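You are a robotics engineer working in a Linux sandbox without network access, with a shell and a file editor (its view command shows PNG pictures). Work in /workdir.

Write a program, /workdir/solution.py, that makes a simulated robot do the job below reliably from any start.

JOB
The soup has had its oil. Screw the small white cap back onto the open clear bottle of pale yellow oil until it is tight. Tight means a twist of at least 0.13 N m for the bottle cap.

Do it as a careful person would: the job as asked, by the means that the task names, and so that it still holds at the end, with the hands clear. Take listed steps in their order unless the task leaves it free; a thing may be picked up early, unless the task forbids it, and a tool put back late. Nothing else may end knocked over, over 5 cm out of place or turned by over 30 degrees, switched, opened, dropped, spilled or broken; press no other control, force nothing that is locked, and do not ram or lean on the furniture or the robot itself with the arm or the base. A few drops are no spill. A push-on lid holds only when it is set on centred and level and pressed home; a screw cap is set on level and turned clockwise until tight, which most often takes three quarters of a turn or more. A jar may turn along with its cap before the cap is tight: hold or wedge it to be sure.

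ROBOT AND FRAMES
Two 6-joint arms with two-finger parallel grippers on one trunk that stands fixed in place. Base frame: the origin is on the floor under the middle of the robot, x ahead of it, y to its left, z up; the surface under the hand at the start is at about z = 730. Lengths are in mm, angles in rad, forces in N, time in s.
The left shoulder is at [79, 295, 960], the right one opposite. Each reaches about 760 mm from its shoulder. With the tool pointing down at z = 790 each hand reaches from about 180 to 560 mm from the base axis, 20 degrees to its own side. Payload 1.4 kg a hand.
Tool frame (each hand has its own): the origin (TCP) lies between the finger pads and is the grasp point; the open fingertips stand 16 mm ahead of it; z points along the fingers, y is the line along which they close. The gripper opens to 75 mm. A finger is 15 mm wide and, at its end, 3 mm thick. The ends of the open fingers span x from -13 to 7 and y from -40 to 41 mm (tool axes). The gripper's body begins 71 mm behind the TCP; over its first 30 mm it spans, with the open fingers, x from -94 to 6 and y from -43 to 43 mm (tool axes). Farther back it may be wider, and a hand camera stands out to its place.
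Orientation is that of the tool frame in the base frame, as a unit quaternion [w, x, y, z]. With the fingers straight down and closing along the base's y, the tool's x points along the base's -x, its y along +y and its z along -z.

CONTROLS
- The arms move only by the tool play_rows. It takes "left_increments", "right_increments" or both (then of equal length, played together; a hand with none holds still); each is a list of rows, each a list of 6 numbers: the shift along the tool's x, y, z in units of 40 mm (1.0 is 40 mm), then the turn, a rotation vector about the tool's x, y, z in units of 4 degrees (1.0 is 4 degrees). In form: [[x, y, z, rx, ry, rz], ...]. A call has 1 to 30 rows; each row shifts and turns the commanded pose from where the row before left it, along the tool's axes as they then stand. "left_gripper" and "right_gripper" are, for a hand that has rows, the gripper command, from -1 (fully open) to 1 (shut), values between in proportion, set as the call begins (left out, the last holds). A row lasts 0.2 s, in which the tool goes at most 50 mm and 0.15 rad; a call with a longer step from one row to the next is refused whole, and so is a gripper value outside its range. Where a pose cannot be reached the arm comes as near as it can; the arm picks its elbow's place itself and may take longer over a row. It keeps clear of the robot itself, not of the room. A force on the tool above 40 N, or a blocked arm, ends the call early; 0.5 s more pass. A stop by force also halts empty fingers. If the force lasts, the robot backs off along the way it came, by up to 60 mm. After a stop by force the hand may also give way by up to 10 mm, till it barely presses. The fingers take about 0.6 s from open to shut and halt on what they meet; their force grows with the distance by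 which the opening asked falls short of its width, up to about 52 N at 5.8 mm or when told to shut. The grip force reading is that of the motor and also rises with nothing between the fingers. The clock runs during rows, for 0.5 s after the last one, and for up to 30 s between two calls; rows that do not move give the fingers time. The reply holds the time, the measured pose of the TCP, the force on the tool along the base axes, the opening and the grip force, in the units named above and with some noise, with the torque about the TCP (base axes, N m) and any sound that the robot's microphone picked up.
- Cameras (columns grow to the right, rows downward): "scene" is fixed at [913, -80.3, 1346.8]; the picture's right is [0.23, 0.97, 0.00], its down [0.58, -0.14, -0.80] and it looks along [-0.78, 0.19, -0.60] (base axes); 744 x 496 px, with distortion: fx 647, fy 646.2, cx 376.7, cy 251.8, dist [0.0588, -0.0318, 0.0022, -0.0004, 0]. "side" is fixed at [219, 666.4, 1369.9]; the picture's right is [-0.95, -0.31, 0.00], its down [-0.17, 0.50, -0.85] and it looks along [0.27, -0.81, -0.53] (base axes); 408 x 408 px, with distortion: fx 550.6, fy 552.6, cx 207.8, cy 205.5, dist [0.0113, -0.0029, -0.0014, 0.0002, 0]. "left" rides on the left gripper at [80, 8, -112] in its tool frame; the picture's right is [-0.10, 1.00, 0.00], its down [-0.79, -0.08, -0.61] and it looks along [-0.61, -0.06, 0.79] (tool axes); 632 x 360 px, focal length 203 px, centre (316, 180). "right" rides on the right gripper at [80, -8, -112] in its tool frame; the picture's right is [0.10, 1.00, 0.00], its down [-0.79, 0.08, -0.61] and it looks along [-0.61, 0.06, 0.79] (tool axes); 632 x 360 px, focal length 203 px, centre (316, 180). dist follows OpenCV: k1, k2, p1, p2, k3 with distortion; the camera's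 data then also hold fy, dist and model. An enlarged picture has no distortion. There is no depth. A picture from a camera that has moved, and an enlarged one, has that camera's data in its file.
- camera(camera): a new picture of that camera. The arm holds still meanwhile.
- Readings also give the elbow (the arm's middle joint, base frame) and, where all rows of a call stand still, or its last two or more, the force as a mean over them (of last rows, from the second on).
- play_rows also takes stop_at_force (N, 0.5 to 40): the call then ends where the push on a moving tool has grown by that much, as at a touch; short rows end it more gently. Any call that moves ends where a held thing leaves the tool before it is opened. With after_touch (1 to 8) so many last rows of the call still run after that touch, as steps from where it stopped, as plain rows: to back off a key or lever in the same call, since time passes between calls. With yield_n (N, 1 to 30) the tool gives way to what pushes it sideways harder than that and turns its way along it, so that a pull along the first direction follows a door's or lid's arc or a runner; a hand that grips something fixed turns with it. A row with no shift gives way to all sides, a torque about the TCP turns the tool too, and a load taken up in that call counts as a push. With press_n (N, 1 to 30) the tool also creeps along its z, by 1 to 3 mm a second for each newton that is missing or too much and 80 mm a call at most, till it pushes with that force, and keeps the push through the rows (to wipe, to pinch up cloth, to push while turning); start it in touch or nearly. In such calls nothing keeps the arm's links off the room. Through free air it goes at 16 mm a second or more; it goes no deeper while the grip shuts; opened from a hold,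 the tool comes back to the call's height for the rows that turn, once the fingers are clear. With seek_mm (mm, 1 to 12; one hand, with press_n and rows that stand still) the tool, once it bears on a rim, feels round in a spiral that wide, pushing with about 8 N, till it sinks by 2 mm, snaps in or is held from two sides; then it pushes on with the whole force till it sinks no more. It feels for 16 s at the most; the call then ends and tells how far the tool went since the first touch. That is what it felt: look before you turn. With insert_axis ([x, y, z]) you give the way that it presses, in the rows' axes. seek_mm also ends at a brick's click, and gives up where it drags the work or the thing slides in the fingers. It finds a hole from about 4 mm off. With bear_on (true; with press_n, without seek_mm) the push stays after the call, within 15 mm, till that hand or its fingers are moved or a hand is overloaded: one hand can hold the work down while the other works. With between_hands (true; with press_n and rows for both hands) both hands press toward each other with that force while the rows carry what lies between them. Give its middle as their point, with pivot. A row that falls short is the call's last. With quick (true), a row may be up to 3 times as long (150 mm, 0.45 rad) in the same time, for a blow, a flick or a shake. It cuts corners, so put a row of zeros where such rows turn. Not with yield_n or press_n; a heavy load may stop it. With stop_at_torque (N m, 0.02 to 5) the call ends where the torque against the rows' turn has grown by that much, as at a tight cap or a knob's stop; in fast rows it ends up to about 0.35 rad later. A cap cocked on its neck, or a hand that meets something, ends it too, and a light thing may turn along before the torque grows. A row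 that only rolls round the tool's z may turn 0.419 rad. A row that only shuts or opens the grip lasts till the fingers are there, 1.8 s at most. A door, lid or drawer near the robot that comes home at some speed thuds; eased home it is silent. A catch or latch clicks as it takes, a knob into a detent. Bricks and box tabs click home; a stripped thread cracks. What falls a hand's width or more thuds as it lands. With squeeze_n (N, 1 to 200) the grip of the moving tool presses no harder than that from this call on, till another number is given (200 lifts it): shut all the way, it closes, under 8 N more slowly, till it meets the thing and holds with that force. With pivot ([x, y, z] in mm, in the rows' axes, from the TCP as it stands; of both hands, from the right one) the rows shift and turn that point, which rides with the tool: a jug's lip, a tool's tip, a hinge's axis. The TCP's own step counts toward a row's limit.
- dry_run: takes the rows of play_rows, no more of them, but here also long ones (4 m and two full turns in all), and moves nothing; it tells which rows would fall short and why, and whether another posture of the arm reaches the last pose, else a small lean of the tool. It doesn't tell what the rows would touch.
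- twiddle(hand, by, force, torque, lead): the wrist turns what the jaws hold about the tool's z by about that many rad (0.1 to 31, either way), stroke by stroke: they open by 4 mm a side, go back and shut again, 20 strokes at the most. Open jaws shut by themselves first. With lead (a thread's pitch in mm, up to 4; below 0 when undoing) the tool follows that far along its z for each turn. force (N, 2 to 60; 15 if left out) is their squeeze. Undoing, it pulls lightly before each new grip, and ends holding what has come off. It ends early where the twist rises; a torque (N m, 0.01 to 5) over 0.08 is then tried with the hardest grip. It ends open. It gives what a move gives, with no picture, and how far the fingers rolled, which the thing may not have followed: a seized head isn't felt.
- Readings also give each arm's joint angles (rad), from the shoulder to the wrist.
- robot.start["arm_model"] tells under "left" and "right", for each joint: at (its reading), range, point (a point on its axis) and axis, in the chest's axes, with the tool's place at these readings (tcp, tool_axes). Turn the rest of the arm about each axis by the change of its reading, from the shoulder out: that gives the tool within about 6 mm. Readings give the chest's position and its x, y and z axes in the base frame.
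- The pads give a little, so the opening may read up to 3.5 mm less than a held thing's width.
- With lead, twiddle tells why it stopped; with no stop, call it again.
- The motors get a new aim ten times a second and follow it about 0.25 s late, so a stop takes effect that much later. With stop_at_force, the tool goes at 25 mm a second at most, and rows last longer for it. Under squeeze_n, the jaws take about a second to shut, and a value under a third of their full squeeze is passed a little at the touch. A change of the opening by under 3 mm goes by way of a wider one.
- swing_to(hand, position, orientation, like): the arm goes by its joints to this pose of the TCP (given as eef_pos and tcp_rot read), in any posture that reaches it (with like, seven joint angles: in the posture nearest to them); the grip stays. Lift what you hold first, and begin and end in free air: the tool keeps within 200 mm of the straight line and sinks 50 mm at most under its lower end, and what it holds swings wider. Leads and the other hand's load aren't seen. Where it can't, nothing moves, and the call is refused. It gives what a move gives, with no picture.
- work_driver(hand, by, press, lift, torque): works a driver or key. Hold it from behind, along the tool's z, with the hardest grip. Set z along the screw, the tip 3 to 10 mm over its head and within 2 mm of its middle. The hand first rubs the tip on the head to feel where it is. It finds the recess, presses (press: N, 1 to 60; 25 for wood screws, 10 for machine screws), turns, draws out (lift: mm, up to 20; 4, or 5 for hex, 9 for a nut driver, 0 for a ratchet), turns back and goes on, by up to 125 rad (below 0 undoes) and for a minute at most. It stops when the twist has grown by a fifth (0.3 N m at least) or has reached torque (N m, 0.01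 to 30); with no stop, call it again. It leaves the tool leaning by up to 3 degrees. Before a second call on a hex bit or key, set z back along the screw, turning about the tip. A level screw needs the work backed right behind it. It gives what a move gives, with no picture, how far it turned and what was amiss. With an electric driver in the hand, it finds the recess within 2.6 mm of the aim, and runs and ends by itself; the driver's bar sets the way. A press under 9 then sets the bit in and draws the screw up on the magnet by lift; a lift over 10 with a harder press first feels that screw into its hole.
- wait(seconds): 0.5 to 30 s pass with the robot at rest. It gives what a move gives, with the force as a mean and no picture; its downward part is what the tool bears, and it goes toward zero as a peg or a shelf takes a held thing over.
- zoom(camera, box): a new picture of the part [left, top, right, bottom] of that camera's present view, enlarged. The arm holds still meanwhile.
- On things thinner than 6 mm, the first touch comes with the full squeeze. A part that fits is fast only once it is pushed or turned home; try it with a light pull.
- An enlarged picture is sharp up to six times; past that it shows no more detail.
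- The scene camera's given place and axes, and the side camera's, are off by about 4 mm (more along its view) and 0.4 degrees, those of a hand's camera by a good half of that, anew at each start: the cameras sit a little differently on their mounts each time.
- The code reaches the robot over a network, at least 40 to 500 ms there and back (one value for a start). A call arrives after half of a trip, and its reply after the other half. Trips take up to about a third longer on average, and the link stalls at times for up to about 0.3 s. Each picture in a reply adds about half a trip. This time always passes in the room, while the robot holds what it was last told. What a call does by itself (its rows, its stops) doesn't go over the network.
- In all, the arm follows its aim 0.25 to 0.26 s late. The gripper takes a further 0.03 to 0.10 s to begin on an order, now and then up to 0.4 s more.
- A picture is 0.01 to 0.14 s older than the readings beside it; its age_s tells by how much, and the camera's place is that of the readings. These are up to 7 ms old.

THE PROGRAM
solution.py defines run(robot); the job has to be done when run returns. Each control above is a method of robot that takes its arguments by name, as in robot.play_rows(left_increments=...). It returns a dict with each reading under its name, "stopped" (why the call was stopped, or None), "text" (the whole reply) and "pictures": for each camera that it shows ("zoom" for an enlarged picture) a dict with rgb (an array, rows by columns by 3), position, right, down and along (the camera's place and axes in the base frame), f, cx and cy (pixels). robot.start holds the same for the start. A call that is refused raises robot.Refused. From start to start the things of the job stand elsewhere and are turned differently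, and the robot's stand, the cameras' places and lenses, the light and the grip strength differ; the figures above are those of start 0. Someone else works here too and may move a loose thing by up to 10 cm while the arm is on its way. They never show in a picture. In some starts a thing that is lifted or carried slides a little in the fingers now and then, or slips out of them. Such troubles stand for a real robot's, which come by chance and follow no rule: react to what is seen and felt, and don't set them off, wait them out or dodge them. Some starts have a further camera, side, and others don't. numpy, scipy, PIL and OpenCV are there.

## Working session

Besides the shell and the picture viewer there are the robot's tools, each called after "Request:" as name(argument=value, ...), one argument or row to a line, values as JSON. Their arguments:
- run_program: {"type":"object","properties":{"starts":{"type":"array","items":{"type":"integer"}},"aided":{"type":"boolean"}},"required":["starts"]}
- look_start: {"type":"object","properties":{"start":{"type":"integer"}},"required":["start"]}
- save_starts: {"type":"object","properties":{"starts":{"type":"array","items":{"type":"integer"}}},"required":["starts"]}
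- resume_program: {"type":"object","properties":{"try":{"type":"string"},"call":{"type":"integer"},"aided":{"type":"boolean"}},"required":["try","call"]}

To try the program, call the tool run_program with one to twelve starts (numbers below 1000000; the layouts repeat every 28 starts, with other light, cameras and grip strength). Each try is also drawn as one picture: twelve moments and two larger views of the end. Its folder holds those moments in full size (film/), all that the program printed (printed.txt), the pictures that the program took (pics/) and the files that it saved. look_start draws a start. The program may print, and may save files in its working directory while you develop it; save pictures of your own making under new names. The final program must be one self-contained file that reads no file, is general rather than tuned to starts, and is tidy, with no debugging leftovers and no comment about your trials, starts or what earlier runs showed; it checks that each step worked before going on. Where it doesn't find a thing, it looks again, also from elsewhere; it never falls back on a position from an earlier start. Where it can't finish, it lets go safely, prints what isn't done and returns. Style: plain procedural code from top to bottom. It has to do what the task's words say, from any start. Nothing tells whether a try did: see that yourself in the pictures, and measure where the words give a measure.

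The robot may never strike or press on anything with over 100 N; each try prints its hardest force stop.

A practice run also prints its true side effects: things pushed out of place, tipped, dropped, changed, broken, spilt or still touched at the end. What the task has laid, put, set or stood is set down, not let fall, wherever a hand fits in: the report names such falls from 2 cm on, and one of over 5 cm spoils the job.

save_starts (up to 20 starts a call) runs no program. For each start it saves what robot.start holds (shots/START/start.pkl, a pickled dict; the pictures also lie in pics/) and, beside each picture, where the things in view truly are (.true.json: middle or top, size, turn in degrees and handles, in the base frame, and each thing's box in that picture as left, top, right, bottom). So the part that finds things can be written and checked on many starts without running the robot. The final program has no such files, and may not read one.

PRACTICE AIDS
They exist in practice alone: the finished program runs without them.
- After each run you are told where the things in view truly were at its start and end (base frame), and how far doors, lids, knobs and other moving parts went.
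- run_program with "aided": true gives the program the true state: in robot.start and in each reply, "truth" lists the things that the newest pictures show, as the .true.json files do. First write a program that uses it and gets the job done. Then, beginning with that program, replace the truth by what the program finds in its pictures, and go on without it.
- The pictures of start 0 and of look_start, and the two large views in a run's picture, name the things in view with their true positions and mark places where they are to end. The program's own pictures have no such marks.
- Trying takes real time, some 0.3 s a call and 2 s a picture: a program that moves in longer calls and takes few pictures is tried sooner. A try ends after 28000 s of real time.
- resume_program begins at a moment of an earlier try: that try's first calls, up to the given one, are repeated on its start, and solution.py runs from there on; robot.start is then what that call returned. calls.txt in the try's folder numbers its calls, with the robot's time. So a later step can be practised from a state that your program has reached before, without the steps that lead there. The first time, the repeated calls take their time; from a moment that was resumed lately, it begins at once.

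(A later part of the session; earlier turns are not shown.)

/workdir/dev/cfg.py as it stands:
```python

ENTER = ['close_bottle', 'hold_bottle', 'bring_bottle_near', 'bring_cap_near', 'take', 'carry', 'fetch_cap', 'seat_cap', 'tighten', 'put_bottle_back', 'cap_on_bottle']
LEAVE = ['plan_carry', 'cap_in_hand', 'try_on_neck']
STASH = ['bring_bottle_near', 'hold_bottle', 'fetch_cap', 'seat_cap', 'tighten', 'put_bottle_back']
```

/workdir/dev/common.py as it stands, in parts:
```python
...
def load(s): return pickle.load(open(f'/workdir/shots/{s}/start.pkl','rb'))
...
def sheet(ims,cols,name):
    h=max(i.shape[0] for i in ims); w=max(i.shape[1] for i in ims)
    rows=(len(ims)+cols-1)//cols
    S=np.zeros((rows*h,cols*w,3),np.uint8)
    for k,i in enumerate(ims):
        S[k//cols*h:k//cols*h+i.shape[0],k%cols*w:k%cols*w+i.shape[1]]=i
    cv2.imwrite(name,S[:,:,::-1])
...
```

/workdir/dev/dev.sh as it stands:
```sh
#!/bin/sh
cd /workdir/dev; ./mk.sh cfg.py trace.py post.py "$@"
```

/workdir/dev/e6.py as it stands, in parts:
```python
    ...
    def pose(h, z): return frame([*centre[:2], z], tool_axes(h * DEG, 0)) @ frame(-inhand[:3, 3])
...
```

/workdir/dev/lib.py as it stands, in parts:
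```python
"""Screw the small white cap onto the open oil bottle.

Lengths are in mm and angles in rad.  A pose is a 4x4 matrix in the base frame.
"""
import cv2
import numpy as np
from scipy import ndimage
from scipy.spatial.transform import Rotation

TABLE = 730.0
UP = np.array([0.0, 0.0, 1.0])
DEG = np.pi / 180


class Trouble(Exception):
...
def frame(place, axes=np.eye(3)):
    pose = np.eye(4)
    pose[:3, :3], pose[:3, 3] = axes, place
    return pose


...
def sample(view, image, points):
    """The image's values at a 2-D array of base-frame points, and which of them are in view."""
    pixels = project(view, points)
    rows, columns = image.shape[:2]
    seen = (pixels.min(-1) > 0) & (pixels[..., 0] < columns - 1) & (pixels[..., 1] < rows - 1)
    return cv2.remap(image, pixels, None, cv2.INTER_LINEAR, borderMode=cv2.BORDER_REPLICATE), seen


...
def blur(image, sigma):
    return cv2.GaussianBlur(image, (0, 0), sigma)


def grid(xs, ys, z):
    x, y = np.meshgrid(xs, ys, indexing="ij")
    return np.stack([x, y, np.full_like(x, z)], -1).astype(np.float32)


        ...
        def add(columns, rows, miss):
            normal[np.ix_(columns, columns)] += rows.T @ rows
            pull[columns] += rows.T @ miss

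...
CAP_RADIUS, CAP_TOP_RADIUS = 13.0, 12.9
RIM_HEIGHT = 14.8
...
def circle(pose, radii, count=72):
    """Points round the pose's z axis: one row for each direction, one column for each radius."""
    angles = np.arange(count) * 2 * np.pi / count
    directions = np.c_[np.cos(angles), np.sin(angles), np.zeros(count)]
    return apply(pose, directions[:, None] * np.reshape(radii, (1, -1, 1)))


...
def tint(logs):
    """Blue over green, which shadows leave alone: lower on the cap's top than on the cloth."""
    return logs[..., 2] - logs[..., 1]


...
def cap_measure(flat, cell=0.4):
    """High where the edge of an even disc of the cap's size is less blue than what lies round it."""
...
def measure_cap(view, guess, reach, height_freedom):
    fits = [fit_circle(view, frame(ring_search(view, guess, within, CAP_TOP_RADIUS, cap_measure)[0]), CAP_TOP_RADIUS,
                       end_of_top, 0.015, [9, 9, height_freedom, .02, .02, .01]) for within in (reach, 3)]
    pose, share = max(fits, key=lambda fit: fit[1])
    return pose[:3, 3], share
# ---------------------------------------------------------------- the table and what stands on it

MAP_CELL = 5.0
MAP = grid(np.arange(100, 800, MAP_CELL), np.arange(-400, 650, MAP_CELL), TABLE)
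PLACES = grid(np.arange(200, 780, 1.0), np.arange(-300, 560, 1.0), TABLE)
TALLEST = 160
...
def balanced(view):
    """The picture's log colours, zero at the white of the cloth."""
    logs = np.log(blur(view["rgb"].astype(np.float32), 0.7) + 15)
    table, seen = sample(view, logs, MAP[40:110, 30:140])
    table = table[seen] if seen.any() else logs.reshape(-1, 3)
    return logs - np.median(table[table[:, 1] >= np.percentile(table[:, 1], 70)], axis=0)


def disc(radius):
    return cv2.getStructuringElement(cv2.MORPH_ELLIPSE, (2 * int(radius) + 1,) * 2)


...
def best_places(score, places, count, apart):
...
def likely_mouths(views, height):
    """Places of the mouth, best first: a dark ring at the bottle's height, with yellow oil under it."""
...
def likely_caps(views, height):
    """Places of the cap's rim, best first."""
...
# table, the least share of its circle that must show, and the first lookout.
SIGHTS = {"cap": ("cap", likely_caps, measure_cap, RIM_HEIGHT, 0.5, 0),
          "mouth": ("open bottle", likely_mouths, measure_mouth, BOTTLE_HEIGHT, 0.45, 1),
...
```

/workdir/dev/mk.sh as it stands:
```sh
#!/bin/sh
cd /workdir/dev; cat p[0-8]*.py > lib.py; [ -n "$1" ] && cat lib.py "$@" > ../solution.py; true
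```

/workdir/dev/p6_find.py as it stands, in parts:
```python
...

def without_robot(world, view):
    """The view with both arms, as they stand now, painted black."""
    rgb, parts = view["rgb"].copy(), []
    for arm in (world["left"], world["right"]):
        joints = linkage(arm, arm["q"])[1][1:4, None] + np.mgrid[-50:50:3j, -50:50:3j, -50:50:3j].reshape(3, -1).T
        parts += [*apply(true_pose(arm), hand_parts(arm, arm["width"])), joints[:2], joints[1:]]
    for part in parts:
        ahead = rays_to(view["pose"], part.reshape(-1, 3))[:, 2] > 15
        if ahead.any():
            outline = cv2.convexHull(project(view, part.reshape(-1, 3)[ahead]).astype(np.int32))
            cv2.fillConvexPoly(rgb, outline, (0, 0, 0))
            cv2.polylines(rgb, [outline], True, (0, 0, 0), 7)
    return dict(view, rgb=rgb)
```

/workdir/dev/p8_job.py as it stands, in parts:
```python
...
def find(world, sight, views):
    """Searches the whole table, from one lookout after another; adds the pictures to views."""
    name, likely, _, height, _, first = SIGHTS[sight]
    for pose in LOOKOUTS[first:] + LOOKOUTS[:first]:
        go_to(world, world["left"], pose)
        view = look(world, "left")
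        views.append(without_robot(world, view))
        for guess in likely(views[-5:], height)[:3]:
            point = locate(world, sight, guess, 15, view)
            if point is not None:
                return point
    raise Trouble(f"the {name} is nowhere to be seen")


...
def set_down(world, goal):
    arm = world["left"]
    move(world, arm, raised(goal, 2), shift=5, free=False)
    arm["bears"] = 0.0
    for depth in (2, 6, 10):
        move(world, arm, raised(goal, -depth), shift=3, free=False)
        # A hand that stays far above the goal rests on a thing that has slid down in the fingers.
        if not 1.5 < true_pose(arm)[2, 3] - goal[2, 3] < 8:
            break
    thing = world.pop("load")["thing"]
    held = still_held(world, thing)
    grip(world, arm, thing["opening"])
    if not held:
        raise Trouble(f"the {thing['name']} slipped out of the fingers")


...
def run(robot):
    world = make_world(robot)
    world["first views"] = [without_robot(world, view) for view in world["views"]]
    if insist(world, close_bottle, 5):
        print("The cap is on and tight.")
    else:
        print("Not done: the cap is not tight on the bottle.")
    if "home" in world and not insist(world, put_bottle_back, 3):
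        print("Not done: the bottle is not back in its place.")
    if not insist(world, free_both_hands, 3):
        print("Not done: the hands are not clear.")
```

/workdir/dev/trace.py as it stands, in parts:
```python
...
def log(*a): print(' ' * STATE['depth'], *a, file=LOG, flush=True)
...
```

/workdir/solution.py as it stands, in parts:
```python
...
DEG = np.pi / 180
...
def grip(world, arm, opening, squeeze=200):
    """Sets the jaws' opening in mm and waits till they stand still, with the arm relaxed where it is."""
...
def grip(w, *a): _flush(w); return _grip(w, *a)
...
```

```bash
cd /workdir/dev; grep -v "^ *peck" ../runs/048_start28020/log.txt | cut -c1-150 | head -56; echo ======; grep -A28 DROPPED ../runs/048_start28019/log.txt | cut -c1-150; grep -h "loaded off" ../runs/048_start125330/log.txt ../runs/048_start777738/log.txt; cat sv.py
```

```text
 few matches right 21
 #0 t=0 close_bottle 
  #10 cap [612.  363.  744.8] -> [-1.   1.5 -0. ] share 0.14
  #11 cap [555.  374.  744.8] -> [-4.9  1.8 -0. ] share 0.04
  #12 cap [200.  191.  744.8] -> [-31.9 -31.9  -0. ] share 0.00
  #15 cap [612.  363.  744.8] -> [-31.9 -31.9  -0. ] share 0.00
  #16 cap [555.  374.  744.8] -> [-31.9 -31.9  -0. ] share 0.00
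  #17 cap [679.   -5.  744.8] -> [-5.5  8.8 -0. ] share 0.14
  #20 cap [ 574.  -137.   744.8] -> [-0.6 -1.6 -0. ] share 0.10
  #21 cap [679.   -5.  744.8] -> [-2.8  7.2  0. ] share 0.08
  #22 cap [612.  363.  744.8] -> [-31.9 -31.9  -0. ] share 0.00
  #25 cap [ 573.  -138.   744.8] -> [-1.8 -2.4 -0. ] share 0.11
  #26 cap [ 680.  -126.   744.8] -> [-3.1 -0.6 -0.2] share 0.25
  #27 cap [679.   -5.  744.8] -> [-3.4  3.6  0.1] share 0.18
  #30 cap [ 573.  -138.   744.8] -> [ 7.   5.6 -0. ] share 0.15
  #31 cap [678.   -4.  744.8] -> [-1.1  9.7 -0. ] share 0.00
  #32 cap [ 680.  -126.   744.8] -> [ 8.2  0.8 -0. ] share 0.18
  #35 cap [677.   -3.  744.8] -> [-6.7 13.3 -0. ] share 0.00
  #36 cap [ 581.  -193.   744.8] -> [-1.4 10.2  0. ] share 0.10
  #37 cap [ 572.  -138.   744.8] -> [-0.6  6.7  0. ] share 0.12
 #37 TROUBLE in close_bottle the cap is nowhere to be seen
 #37 t=68 close_bottle 
  #47 cap [613.  362.  744.8] -> [-2.6  1.2 -0. ] share 0.14
  #48 cap [555.  376.  744.8] -> [-5.7  1.6  0. ] share 0.08
  #49 cap [200.  193.  744.8] -> [-31.9 -31.9  -0. ] share 0.00
  #52 cap [613.  362.  744.8] -> [-31.9 -31.9  -0. ] share 0.00
  #53 cap [555.  376.  744.8] -> [-31.9 -31.9  -0. ] share 0.00
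  #54 cap [524.  -36.  744.8] -> [-0.8 -0.1 -0. ] share 0.08
  #57 cap [ 573.  -136.   744.8] -> [2.  0.2 0. ] share 0.12
  #58 cap [613.  362.  744.8] -> [-31.9 -31.9  -0. ] share 0.00
  #59 cap [555.  376.  744.8] -> [-31.9 -31.9  -0. ] share 0.00
  #62 cap [ 573.  -137.   744.8] -> [-0.3 -0.9  0. ] share 0.15
  #63 cap [ 679.  -125.   744.8] -> [-0.5 -1.5 -0. ] share 0.22
  #64 cap [581.  -92.  744.8] -> [ 0.  -4.7  0. ] share 0.10
  #67 cap [ 573.  -137.   744.8] -> [-1.1 11.3 -0. ] share 0.00
  #68 cap [ 679.  -125.   744.8] -> [ 2.9  2.2 -0. ] share 0.08
  #69 cap [581.  -92.  744.8] -> [ 3.8 -3.   0. ] share 0.10
  #72 cap [ 582.  -192.   744.8] -> [6.3 1.9 0. ] share 0.10
  #73 cap [ 573.  -137.   744.8] -> [-1.3  6.8 -0. ] share 0.15
  #74 cap [ 644.  -255.   744.8] -> [11.1 -1.7  0. ] share 0.10
 #74 TROUBLE in close_bottle the cap is nowhere to be seen
 #74 t=140 close_bottle 
  #84 cap [611.  363.  744.8] -> [-2.8  0.8 -0. ] share 0.17
  #85 cap [556.  376.  744.8] -> [14.5 -4.9  0. ] share 0.07
  #86 cap [363.  403.  744.8] -> [-1.7  0.3  0.3] share 0.94
  #89 mouth [379. 100. 875.] -> [ 1.   2.3 -0.8] share 0.75
  LAYOUT 20
  #89 t=179 bring_bottle_near 
  bring_bottle_near -> heading=59.99999999999999 stroke=[78.3 13.3]
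  #89 t=179 bring_cap_near  heading=59.99999999999999 stroke=[78.3 13.3]
  #89 t=179 hold_bottle  heading=59.99999999999999 stroke=[78.3 13.3]
   #92 mouth [380.  102.3 875. ] -> [-1.  -0.3 -0.8] share 0.83
   few matches right 0
   grip right 10 -> 36.5
   grip right 200 -> 35.4
   #113 mouth [379. 102. 875.] -> [ 4.6 -0.2 -1. ] share 0.99
======
  DROPPED cap [536.1 139.1 944.7]
 #67 TROUBLE in close_bottle induced cap
 #69 t=159 close_bottle 
  #69 t=159 cap_on_bottle 
   #73 mouth [339.   98.4 875. ] -> [-0.5  0.3 -1.2] share 1.00
  #86 cap [302.   91.  744.8] -> [-31.9 -31.9  -0. ] share 0.00
  #87 cap [620.  109.  744.8] -> [3.3 0.8 0.1] share 0.58
  #90 mouth [339.  99. 875.] -> [ 0.8  0.2 -0.9] share 0.93
  #90 t=217 bring_bottle_near 
  bring_bottle_near -> heading=70.0 stroke=[79.4 24.4]
  #90 t=217 bring_cap_near  heading=70.0 stroke=[79.4 24.4]
   plan_carry  _ cap [623.3 109.8 744.9] [500.  140.  744.9] -> (<h-19 t32> 18 20)
   #90 t=217 take  cap [623.3 109.8 744.9] <h-19 t32>
    #95 cap [623.3 109.8 744.8] -> [ 1.4 -0.1  0.5] share 0.69
    grip left 22 -> 24.6
    grip left 22 -> 24.3
   take -> [624.6 109.7 745.3]
   #105 t=261 carry  [495.7 140.1 749.6]<h-19 t32> 18
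  #111 t=270 hold_bottle  heading=70.0 stroke=[79.4 24.4]
   #115 mouth [339.8  99.2 875. ] -> [-0.9  0.  -1. ] share 1.00
   grip right 10 -> 37.5
   grip right 200 -> 37.2
   #134 mouth [338.9  99.3 875. ] -> [ 1.4 -1.5 -1.2] share 1.00
  #134 t=312 fetch_cap 
   #134 t=312 take  cap [500.  140.  744.9] <h-20 t0>
    #139 cap [500.  140.  744.8] -> [1.8 0.2 0.6] share 0.78
    settle left [-0.3  0.6  1.2]
    grip left 22 -> 24.6
   take -> [501.8 140.2 745.4]
    loaded off [-1.3  1.8 -5. ] w 21.0
    loaded off [-2.2  0.6  8.6] w 20.7
# usage: sv.py run cols scale tag-substring...
import sys
from common import *
d=sorted(glob.glob('/workdir/runs/*'+sys.argv[1]))[-1]; V=pickle.load(open(d+'/views.pkl','rb'))
import re
ims=[]; sc=float(sys.argv[3])
for t,v in V:
    if any(re.search(p,t) for p in sys.argv[4:]):
        i=(255*(v['rgb']/255.)**0.75).astype(np.uint8); k=sc*632/i.shape[1]; i=cv2.resize(i,None,fx=k,fy=k,interpolation=cv2.INTER_AREA); cv2.putText(i,t,(4,16),0,0.55,(255,255,0),2); ims.append(i)
sheet(ims,int(sys.argv[2]),'/workdir/v/a.png'); print(d,len(ims))
```

View /workdir/runs/048_start28020/film.png

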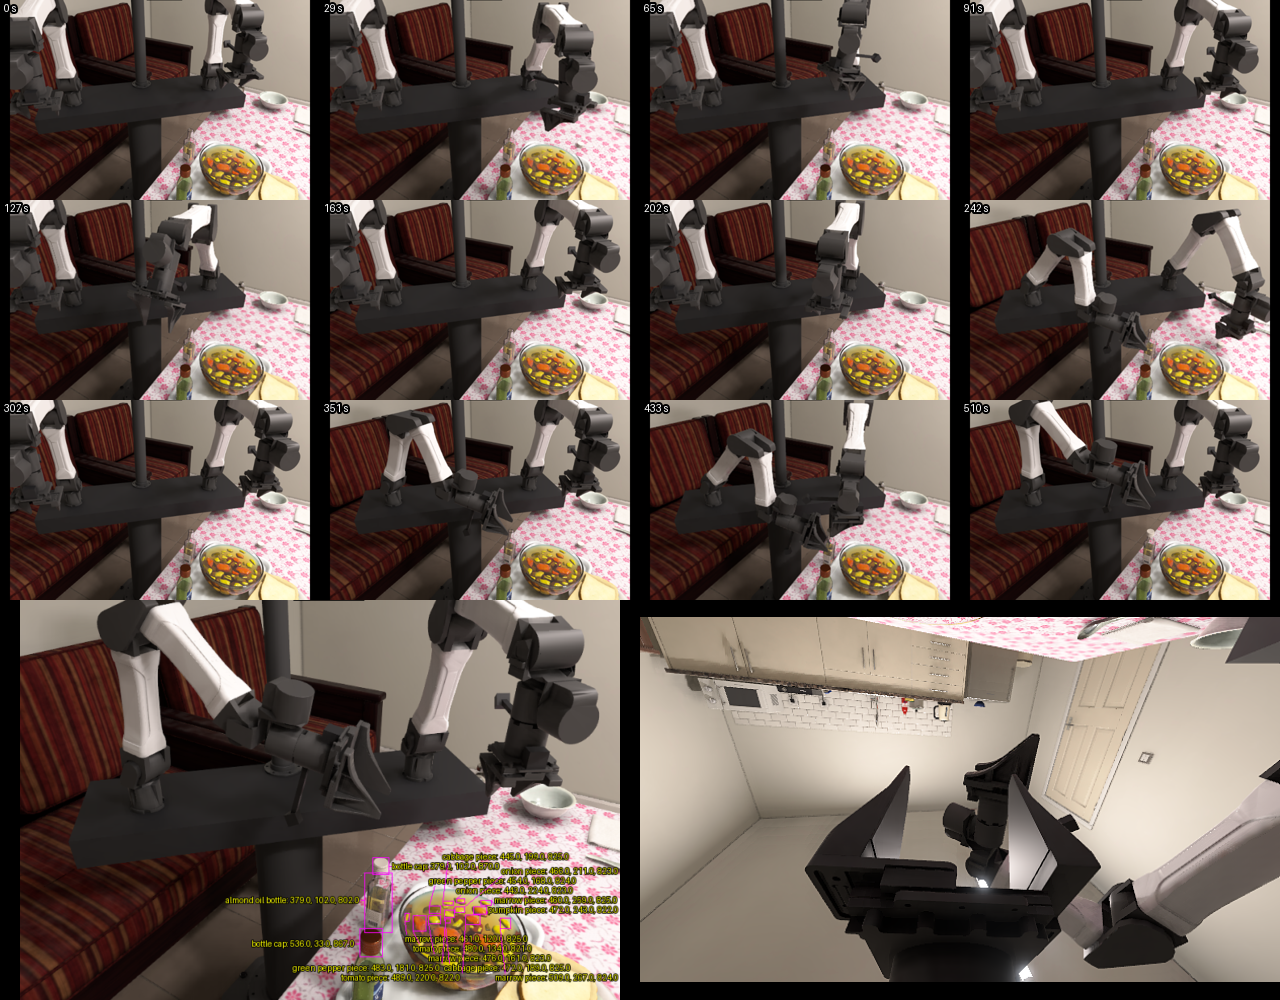

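```bash
cd /workdir/dev; ls ../runs/048_start28020/pics | grep png | head -12; cat common.py | head -30; python3 - <<'E'
import pickle
V=pickle.load(open('/workdir/runs/048_start28020/views.pkl','rb'))
print([(t,v.get('name')) for t,v in V if 'over' in t])
E
python3 sv.py 048_start28020 3 0.66 '^89over'
```

```text
000_left.png
000_right.png
000_scene.png
000_side.png
004_right.png
007_right.png
008_scene.png
009_side.png
011_left.png
012_zoom.png
014_zoom.png
015_zoom.png
import pickle, json, numpy as np, cv2, os, glob
def load(s): return pickle.load(open(f'/workdir/shots/{s}/start.pkl','rb'))
def truth(s):
    T={}
    for f in glob.glob(f'/workdir/shots/{s}/pics/*.true.json'):
        cam=f.split('_')[-1].split('.')[0]
        for t in json.load(open(f))['things']:
            k=(t['name'],tuple(t['centre']))
            T.setdefault(k,dict(t,boxes={}))['boxes'][cam]=t.get('box')
    return list(T.values())
def sheet(ims,cols,name):
    h=max(i.shape[0] for i in ims); w=max(i.shape[1] for i in ims)
    rows=(len(ims)+cols-1)//cols
    S=np.zeros((rows*h,cols*w,3),np.uint8)
    for k,i in enumerate(ims):
        S[k//cols*h:k//cols*h+i.shape[0],k%cols*w:k%cols*w+i.shape[1]]=i
    cv2.imwrite(name,S[:,:,::-1])
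def project(c,P):
    d=np.asarray(P,float)-c['position']
    z=d@c['along']; zz=np.maximum(z,1e-3); x=d@c['right']/zz; y=d@c['down']/zz
    if c.get('dist') is not None:
        k1,k2,p1,p2,k3=c['dist']; r=np.minimum(x*x+y*y,1.5); s=1+r*(k1+r*(k2+r*k3))
        x,y=x*s+2*p1*x*y+p2*(r+2*x*x),y*s+p1*(r+2*y*y)+2*p2*x*y
    return np.stack([c['f']*x+c['cx']-.5,c.get('fy',c['f'])*y+c['cy']-.5],-1)
def topview(c,z=730,x=(200,900),y=(-600,600),s=1.5):
    X,Y=np.meshgrid(np.arange(x[0],x[1],s),np.arange(y[0],y[1],s),indexing='ij')
    uv=project(c,np.stack([X,Y,np.full_like(X,z)],-1)).astype(np.float32)
    return cv2.remap(c['rgb'],uv[...,0],uv[...,1],cv2.INTER_LINEAR)
[('89over', 'right'), ('89over', 'right'), ('89over', 'scene'), ('89over', 'side'), ('89over', 'left'), ('89over', 'left'), ('150over', 'right'), ('150over', 'right'), ('150over', 'scene'), ('150over', 'side'), ('150over', 'left'), ('150over', 'left')]
/workdir/runs/048_start28020 6
```

View /workdir/v/a.png

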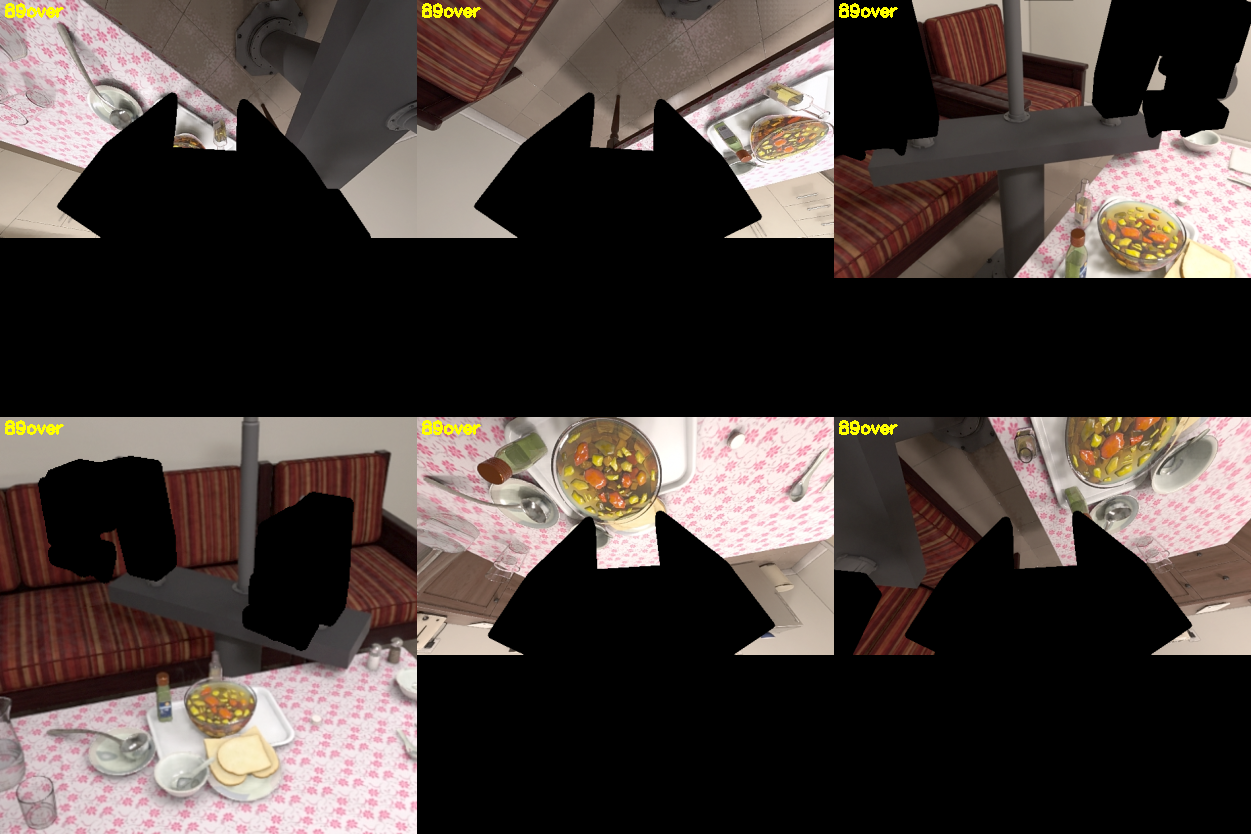

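```bash
cd /workdir/dev; cat > t22.py <<'E'
# collects the search pictures of all traced runs
import glob,re,pickle,numpy as np
out=[]; seen=set()
for d in sorted(glob.glob('/workdir/runs/0[2-9]*_start*'))[::-1]:
    try: L=open(d+'/log.txt').read(); V=pickle.load(open(d+'/views.pkl','rb'))
    except Exception: continue
    s=int(d.split('start')[-1])
    if '#0 t=0 close_bottle' not in L or s in seen: continue
    over=[(t,v) for t,v in V if 'over' in t]
    if not over: continue
    views=[v for t,v in over if t==over[0][0]]; T={}
    for k in ('cap','mouth'):
        T[k]=next((v['found'] for t,v in V if re.fullmatch(r'\d+'+k,t) and v['share']>=.5),None)
    if T['cap'] is None or T['mouth'] is None: continue
    seen.add(s); out.append((s,views,T))
pickle.dump(out,open('/workdir/v/search.pkl','wb')); print(len(out))
E
python3 t22.py; cat > t23.py <<'E'
import sys,pickle,numpy as np,importlib
from multiprocessing import Pool
import lib
if len(sys.argv)>2: exec(open(sys.argv[2]).read(),lib.__dict__)
D=pickle.load(open('/workdir/v/search.pkl','rb')); kind=sys.argv[1]
def one(k):
    s,views,T=D[k]; last=max(i for i,v in enumerate(views) if v['name'] in('scene','side'))
    use=views[:last+2][-5:] if kind=='cap' else views[-5:]
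    got={}
    def bp(score,places,c,a): got.update(score=score,places=places)
    lib.best_places=bp
    (lib.likely_caps(use,lib.RIM_HEIGHT) if kind=='cap' else lib.likely_mouths(use,lib.BOTTLE_HEIGHT))
    d=np.linalg.norm((got['places']-T[kind])[...,:2],axis=2); sc=got['score']
    far=np.where(d>30,sc,-1)
    return sc[d<9].max()/far.max(),s,s%28,round(float(sc[d<9].max()),3),got['places'][np.unravel_index(far.argmax(),far.shape)][:2]
if __name__=='__main__':
    import cv2; cv2.setNumThreads(1)
    R=sorted(Pool(8).map(one,range(len(D))),key=lambda r:r[0])
    for r in R[:8]: print(round(float(r[0]),2),*r[1:])
    print('percentiles',np.percentile([r[0] for r in R],[10,25,50,75]).round(2))
E
nproc; time python3 t23.py cap; time python3 t23.py mouth
```

```text
60
2
0.74 28020 20 0.03 [611. 363.]
1.18 32 4 0.051 [399.  68.]
1.87 76 20 0.083 [615. 186.]
2.03 28026 26 0.091 [511.  98.]
2.19 35 7 0.109 [ 721. -175.]
2.38 634041 9 0.111 [442. 135.]
2.42 681135 7 0.117 [ 683. -193.]
2.5 26178 26 0.107 [640.  79.]
percentiles [2.42 2.79 3.12 3.47]
1.9 326 18 0.229 [540. -89.]
1.91 28001 1 0.226 [ 571. -191.]
2.02 28022 22 0.241 [ 578. -219.]
2.09 681135 7 0.261 [ 518. -300.]
2.21 28020 20 0.389 [463. 158.]
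2.36 122 10 0.238 [ 624. -263.]
2.37 53 25 0.351 [ 454. -300.]
2.38 76 20 0.402 [461. 158.]
percentiles [2.37 2.79 3.71 4.77]
real	1m44.337s
user	3m14.960s
sys	0m8.509s

real	2m57.686s
user	5m15.581s
sys	0m30.476s
```

```bash
cd /workdir/dev; cat > t24.py <<'E'
import pickle,numpy as np,cv2,lib
from common import sheet
D={s:(v,T) for s,v,T in pickle.load(open('/workdir/v/search.pkl','rb'))}
ims=[]
for s in (28020,32,76,28026):
    views,T=D[s]; last=max(i for i,v in enumerate(views) if v['name'] in('scene','side')); use=views[:last+2][-5:]
    c=T['cap']; P=lib.grid(c[0]+np.arange(-50,50.),c[1]+np.arange(-50,50.),c[2])
    for v in use:
        im=lib.sample(v,v['rgb'],P)[0]; flat,seen=lib.sample(v,lib.balanced(v),P); m=lib.cap_measure(flat,1.0)
        im=cv2.resize(im*seen[...,None],None,fx=2,fy=2); cv2.putText(im,f"{v['name']} {m[44:57,44:57].max():.3f}",(2,14),0,.5,(0,0,255),1); ims.append(im)
sheet(ims,5,'/workdir/v/a.png')
E
python3 t24.py
```

```text
(no output)
```

View /workdir/v/a.png

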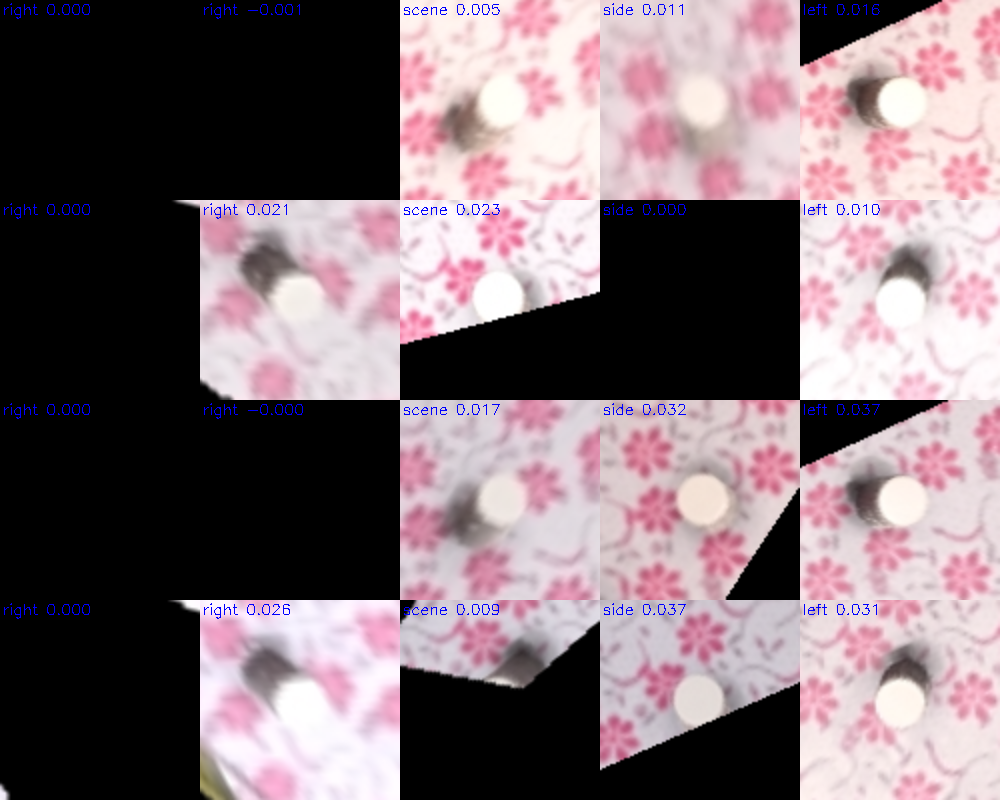

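```bash
cd /workdir/dev; cat > x1.py <<'E'
def shaded_wall(view, red, places):
    """How much darker the picture is where a cap's wall would face the camera than over and beside it."""
    toward = (view["pose"][:3, 3] - places) * [1, 1, 0]
    toward /= np.linalg.norm(toward, axis=2, keepdims=True) + 1e-6
    wall, aside = places + CAP_RADIUS * toward - 9 * UP, 24 * np.cross(UP, toward)
    dark, *light = (blur(sample(view, red, points)[0], 2.5) for points in (wall, wall + aside, wall - aside, places))
    return np.min(light, 0) - dark


def likely_caps(views, height):
    """Places of the cap's rim, best first."""
    places, total = PLACES + height * UP, 0
    for view in views:
        logs = balanced(view)
        flat, seen = sample(view, logs, places)
        middle = blur(flat, 4)
        white = seen & (middle[..., 1] > -0.7) & (tint(middle) > -0.25)
        even = cv2.erode(flat[..., 1], disc(7)) > np.maximum(cv2.dilate(flat[..., 1], disc(7)) - 0.15, -0.4)
        wall = np.clip(shaded_wall(view, logs[..., 0], places), 0, 0.3) * even
        total = total + cv2.dilate((np.clip(cap_measure(flat, 1.0), 0, 1) + 0.1 * wall) * white, disc(3))
    return best_places(blur(total, 2), places, 4, 30)
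E
sed -i 's/Pool(8)/Pool(2)/' t23.py; time python3 t23.py cap x1.py
```

```text
1.41 32 4 0.109 [560.  -1.]
1.56 28020 20 0.1 [762. -43.]
1.75 28026 26 0.15 [419. -37.]
1.78 28001 1 0.208 [695. 346.]
2.09 76 20 0.15 [416. 111.]
2.14 29 1 0.192 [696. 351.]
2.18 53 25 0.21 [693. 356.]
2.18 613357 17 0.208 [648. 397.]
percentiles [2.17 2.42 2.89 3.33]
real	3m13.069s
user	5m20.253s
sys	0m38.821s
```

```bash
cd /workdir/dev; cat > t25.py <<'E'
import pickle,numpy as np,cv2
from multiprocessing import Pool
from lib import *
exec(open('x1.py').read())
D=pickle.load(open('/workdir/v/search.pkl','rb'))
def one(k):
    s,views,T=D[k]; last=max(i for i,v in enumerate(views) if v['name'] in('scene','side'))
    places=PLACES+RIM_HEIGHT*UP; tot={}
    for view in views[:last+2][-5:]:
        logs=balanced(view); flat,seen=sample(view,logs,places); middle=blur(flat,4)
        white=seen&(middle[...,1]>-0.7)&(tint(middle)>-0.25)
        even=cv2.erode(flat[...,1],disc(7))>np.maximum(cv2.dilate(flat[...,1],disc(7))-0.15,-0.4)
        w=np.clip(shaded_wall(view,logs[...,0],places),0,0.3); m=cap_measure(flat,1.0); c=np.clip(m,0,1)
        for n,v in dict(base=c,add05=c+.05*w*even,mul=c*(1+10*w),mul2=np.clip(m+.01,0,1)*(.1+w),mul3=np.clip(m+.02,0,1)*(.05+w),mul3e=np.clip(m+.02,0,1)*(.05+w)*even,mul4=np.clip(m+.01,0,1)*(.03+w)).items():
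            tot[n]=tot.get(n,0)+cv2.dilate((v*white).astype(np.float32),disc(3))
    d=np.linalg.norm((places-T['cap'])[...,:2],axis=2); out={}
    for n,t in tot.items():
        sc=blur(t,2); out[n]=sc[d<9].max()/sc[d>30].max()
    return s,out
if __name__=='__main__':
    cv2.setNumThreads(1); R=Pool(2).map(one,range(len(D)))
    for n in R[0][1]:
        r=sorted((round(float(o[n]),2),s) for s,o in R); print(n,r[:5],'median',r[len(r)//2][0])
E
time python3 t25.py
```

```text
base [(0.74, 28020), (1.18, 32), (1.87, 76), (2.03, 28026), (2.19, 35)] median 3.13
add05 [(1.59, 28020), (1.66, 32), (2.04, 28026), (2.33, 28001), (2.59, 681135)] median 3.75
mul [(1.64, 28020), (1.73, 32), (2.68, 76), (3.72, 28026), (3.79, 122)] median 6.17
mul2 [(1.33, 32), (1.56, 28020), (2.13, 28026), (2.44, 28001), (2.58, 122)] median 3.5
mul3 [(1.19, 32), (1.37, 28020), (1.51, 28026), (1.86, 28001), (1.91, 329274)] median 2.61
mul3e [(1.24, 32), (1.84, 28020), (1.88, 28001), (1.95, 28026), (2.17, 29)] median 3.16
mul4 [(1.27, 32), (1.52, 28020), (2.04, 28026), (2.43, 122), (2.43, 28001)] median 3.58
real	3m30.692s
user	5m42.433s
sys	0m42.224s
```

```bash
cd /workdir/dev; python3 - <<'E'
s=open('p6_find.py').read()
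a=s.index('def likely_caps'); b=s.index('def without_robot')
s=s[:a]+'''def shaded_wall(view, red, places):
    """How much darker the picture is where a cap's wall would face the camera than over and beside it."""
    toward = (view["pose"][:3, 3] - places) * [1, 1, 0]
    toward /= np.linalg.norm(toward, axis=2, keepdims=True) + 1e-6
    wall, aside = places + CAP_RADIUS * toward - 9 * UP, 24 * np.cross(UP, toward)
    dark, *light = (blur(sample(view, red, points)[0], 2.5) for points in (wall, wall + aside, wall - aside, places))
    return np.clip(np.min(light, 0) - dark, 0, 0.3)


def likely_caps(views, height):
    """Places of the cap's rim, best first: an even white disc, the more so with a shaded wall under it."""
    places, total = PLACES + height * UP, 0
    for view in views:
        logs = balanced(view)
        flat, seen = sample(view, logs, places)
        middle = blur(flat, 4)
        white = seen & (middle[..., 1] > -0.7) & (tint(middle) > -0.25)
        score = np.clip(cap_measure(flat, 1.0), 0, 1) * (1 + 10 * shaded_wall(view, logs[..., 0], places))
        total = total + cv2.dilate(score * white, disc(3))
    return best_places(blur(total, 2), places, 4, 30)


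'''+s[b:]
open('p6_find.py','w').write(s)
s=open('p8_job.py').read()
assert 'likely(views[-5:], height)[:3]' in s
open('p8_job.py','w').write(s.replace('likely(views[-5:], height)[:3]','likely(views[-5:], height)'))
E
./mk.sh; grep -A22 "t=3[0-9][0-9] seat_cap" ../runs/048_start28019/log.txt | cut -c1-150; python3 sv.py 048_start28019 4 0.5 '^(87|95|139|14[0-9]|15[0-9])cap'
```

```text
  #144 t=340 seat_cap 
   #149 cap [341.   98.4 927.4] -> [ 1.   3.4 -1.6] share 0.35
   cap_in_hand  left [2.5 0.  7.8] -> [-1.  -0.4  9.3]
   #150 mouth [340.3  97.7 875. ] -> [-0.1  0.6 -1.1] share 0.78
   settle left [ 1.2 -0.2 -0.1]
   peck [-0.7  0.1 -4.9] F 3.2
   peck [-0.7 -0.4 -6. ] F 11.6
   peck [ 2.3  0.1 -5.2] F 3.6
   peck [ 2.  -0.3 -5.8] F 12.0
   peck [ 0.7 -0.4 -5. ] F 3.0
   peck [ 1.4 -0.9 -5.4] F 10.3
   peck [ 4.  -0.4 -5.2] F 4.3
   peck [ 4.1 -0.5 -5.6] F 9.9
   peck [ 1.1  1.2 -5.1] F 5.5
   peck [ 1.7  0.5 -5.7] F 11.0
   peck [ 3.2 -2.  -5.2] F 4.4
   peck [ 1.3 -1.5 -5.8] F 10.7
   peck [ 4.4 -0.2 -5.4] F 5.4
   peck [ 3.5  0.  -5.6] F 10.3
   peck [-0.7  2.5 -5.1] F 3.5
   peck [ 0.1  1.5 -5.7] F 10.9
   peck [ 3.4 -2.6 -5.2] F 4.2
   peck [ 3.3 -2.7 -5.8] F 9.4
/workdir/runs/048_start28019 4
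```

View /workdir/v/a.png

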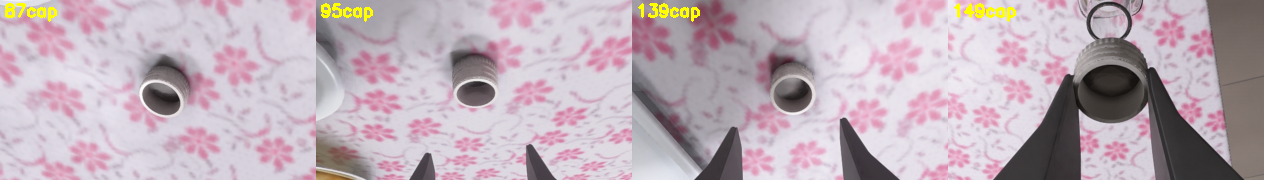

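```bash
cd /workdir/dev; cat > t26.py <<'E'
import glob,re,pickle,numpy as np
from lib import *
R=[]
for d in sorted(glob.glob('/workdir/runs/0[2-9]*_start*')):
    try: V=pickle.load(open(d+'/views.pkl','rb'))
    except Exception: continue
    for t,v in V:
        if re.fullmatch(r'\d+cap',t) and v['share']>=.34 and v['found'][2]<760:
            inner,rim=sample(v,v['rgb'].astype(np.float32),circle(frame(v['found']),[5,CAP_TOP_RADIUS-1]))[0].mean((0,2))
            R.append((round(float(inner/rim),2),d.split('/')[-1],t,round(v['share'],2)))
R.sort(); print(len(R)); [print(r) for r in R[:14]]
E
python3 t26.py
```

```text
231
(0.2, '048_start28019', '87cap', np.float64(0.58))
(0.26, '048_start28019', '139cap', np.float64(0.78))
(0.3, '048_start28019', '95cap', np.float64(0.69))
(0.6, '027_start27', '2cap', np.float64(0.4))
(0.61, '028_start27', '2cap', np.float64(0.4))
(0.8, '026_start27', '2cap', np.float64(0.56))
(0.81, '025_start27', '60cap', np.float64(0.71))
(0.9, '047_start613357', '56cap', np.float64(0.82))
(0.91, '025_start10', '95cap', np.float64(0.54))
(0.95, '048_start28005', '113cap', np.float64(0.9))
(0.96, '048_start28012', '73cap', np.float64(0.88))
(0.97, '036_start730145', '69cap', np.float64(0.96))
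(0.98, '036_start681135', '81cap', np.float64(0.96))
(0.98, '047_start315939', '83cap', np.float64(0.93))
```

```bash
cd /workdir/dev; sed -i "s/v\['found'\]\[2\]<760/v['found'][2]>760/; s/R\[:14\]/R[:6]/" t26.py; python3 t26.py; python3 - <<'E'
s=open('p5_see.py').read()
old='''    pose, share = max(fits, key=lambda fit: fit[1])
    return pose[:3, 3], share
'''
new='''    pose, share = max(fits, key=lambda fit: fit[1])
    # A cap that lies upside down shows its dark inside, and does not count.
    middle, rim = sample(view, view["rgb"], circle(pose, [5, CAP_TOP_RADIUS - 1]))[0].mean((0, 2))
    return pose[:3, 3], share * (middle > 0.45 * rim)


'''
assert old in s
open('p5_see.py','w').write(s.replace(old,new).rstrip('\n')+'\n\n\n')
s=open('p8_job.py').read()
old='SIGHTS = {"cap": ("cap", likely_caps'
assert old in s
open('p8_job.py','w').write(s.replace(old,'SIGHTS = {"cap": ("upright cap", likely_caps'))
s=open('p0_head.py').read()
old=s[:s.index('import cv2')]
new='''"""Screw the small white cap onto the open oil bottle.

The arms' readings are off by several degrees, so every picture is matched to the tablecloth's
print, which gives the true pose of the camera and of its hand.  The job then goes:

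1. Find the bottle's mouth and the cap, and map what else stands on the table.
2. Where the hands have no room or reach, carry the bottle and the cap to where they have.
3. Hold the bottle's body with the right hand.
4. Take the cap with the left hand, lower it level over the neck, and turn it clockwise till tight.
5. Stand the bottle back where it was, and lift both hands clear.

Lengths are in mm and angles in rad.  A pose is a 4x4 matrix in the base frame.
"""
'''
open('p0_head.py','w').write(s.replace(old,new))
E
./mk.sh; grep -n -B3 "^# ------" lib.py | grep -v "^--" | awk 'NR%4!=0' | cut -c1-70 | head -60; awk 'length>120' lib.py | wc -l; python3 -m pyflakes lib.py 2>&1 | head; python3 -m pycodestyle --max-line-length=120 lib.py 2>&1 | head
```

```text
199
(0.35, '048_start28019', '149cap', np.float64(0.35))
(0.38, '048_start28019', '181cap', np.float64(0.49))
(0.67, '025_start10', '178cap', np.float64(0.57))
(0.71, '029_start90', '165cap', np.float64(0.74))
(0.78, '029_start90', '181cap', np.float64(0.62))
(0.81, '036_start329506', '91cap', np.float64(0.65))
25-    """A step did not work; the text says what is not done."""
26-
27-
68-    return (angle + period / 2) % period - period / 2
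69-
70-
114-    return np.stack([x, y, np.full_like(x, z)], -1).astype(np.floa
115-
116-
213-    return np.stack([x0 + a * (x1 - x0), y0 + b * (y1 - y0), z], -
214-
215-
416-    return dict(picture, name=view["name"], pose=view["pose"])
417-
418-
577-    return arm["width"]
578-
579-
702-    return pose[:3, 3], share * (middle > 0.45 * rim)
703-
704-
836-    return dict(view, rgb=rgb)
837-
838-
940-    return places[np.argsort(np.linalg.norm(places - top, axis=1))
941-
942-
1006-    world["mouth"] = mouth
1007-
1008-
1107-    rise(world, right)
1108-
1109-
1189-        raise Trouble("the right hand does not hold the bottle")
1190-
1191-
1317-    return np.r_[(world["mouth"] if rim is None else rim)[:2], wo
1318-
1319-
0
python3.13: No module named pyflakes
python3.13: No module named pycodestyle
```

```bash
cd /workdir/dev; python3 - <<'E'
s=open('p8_job.py').read()
old='''                arm["bears"] = 0.0
                grip(world, arm, 40)
                return
'''
new='''                arm["bears"], world["twist"] = 0.0, twist
                grip(world, arm, 40)
                return
'''
assert old in s; s=s.replace(old,new)
old='''        print("The cap is on and tight.")'''
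new='''        print(f"The cap is on and tight: {world['twist']:.2f} N m after {world['turned'] / DEG:.0f} degrees.")'''
assert old in s; s=s.replace(old,new)
open('p8_job.py','w').write(s)
E
./dev.sh; python3 -c "
import ast; ast.parse(open('/workdir/solution.py').read())
import random; random.seed(99)
print([28*random.randrange(20,30000)+l for l in (20,20,4,3,6,8,13,14,16,18,23,27)])"
```

```text
[371216, 349908, 184132, 550539, 164590, 211828, 228493, 122822, 697748, 80014, 230995, 669451]
```

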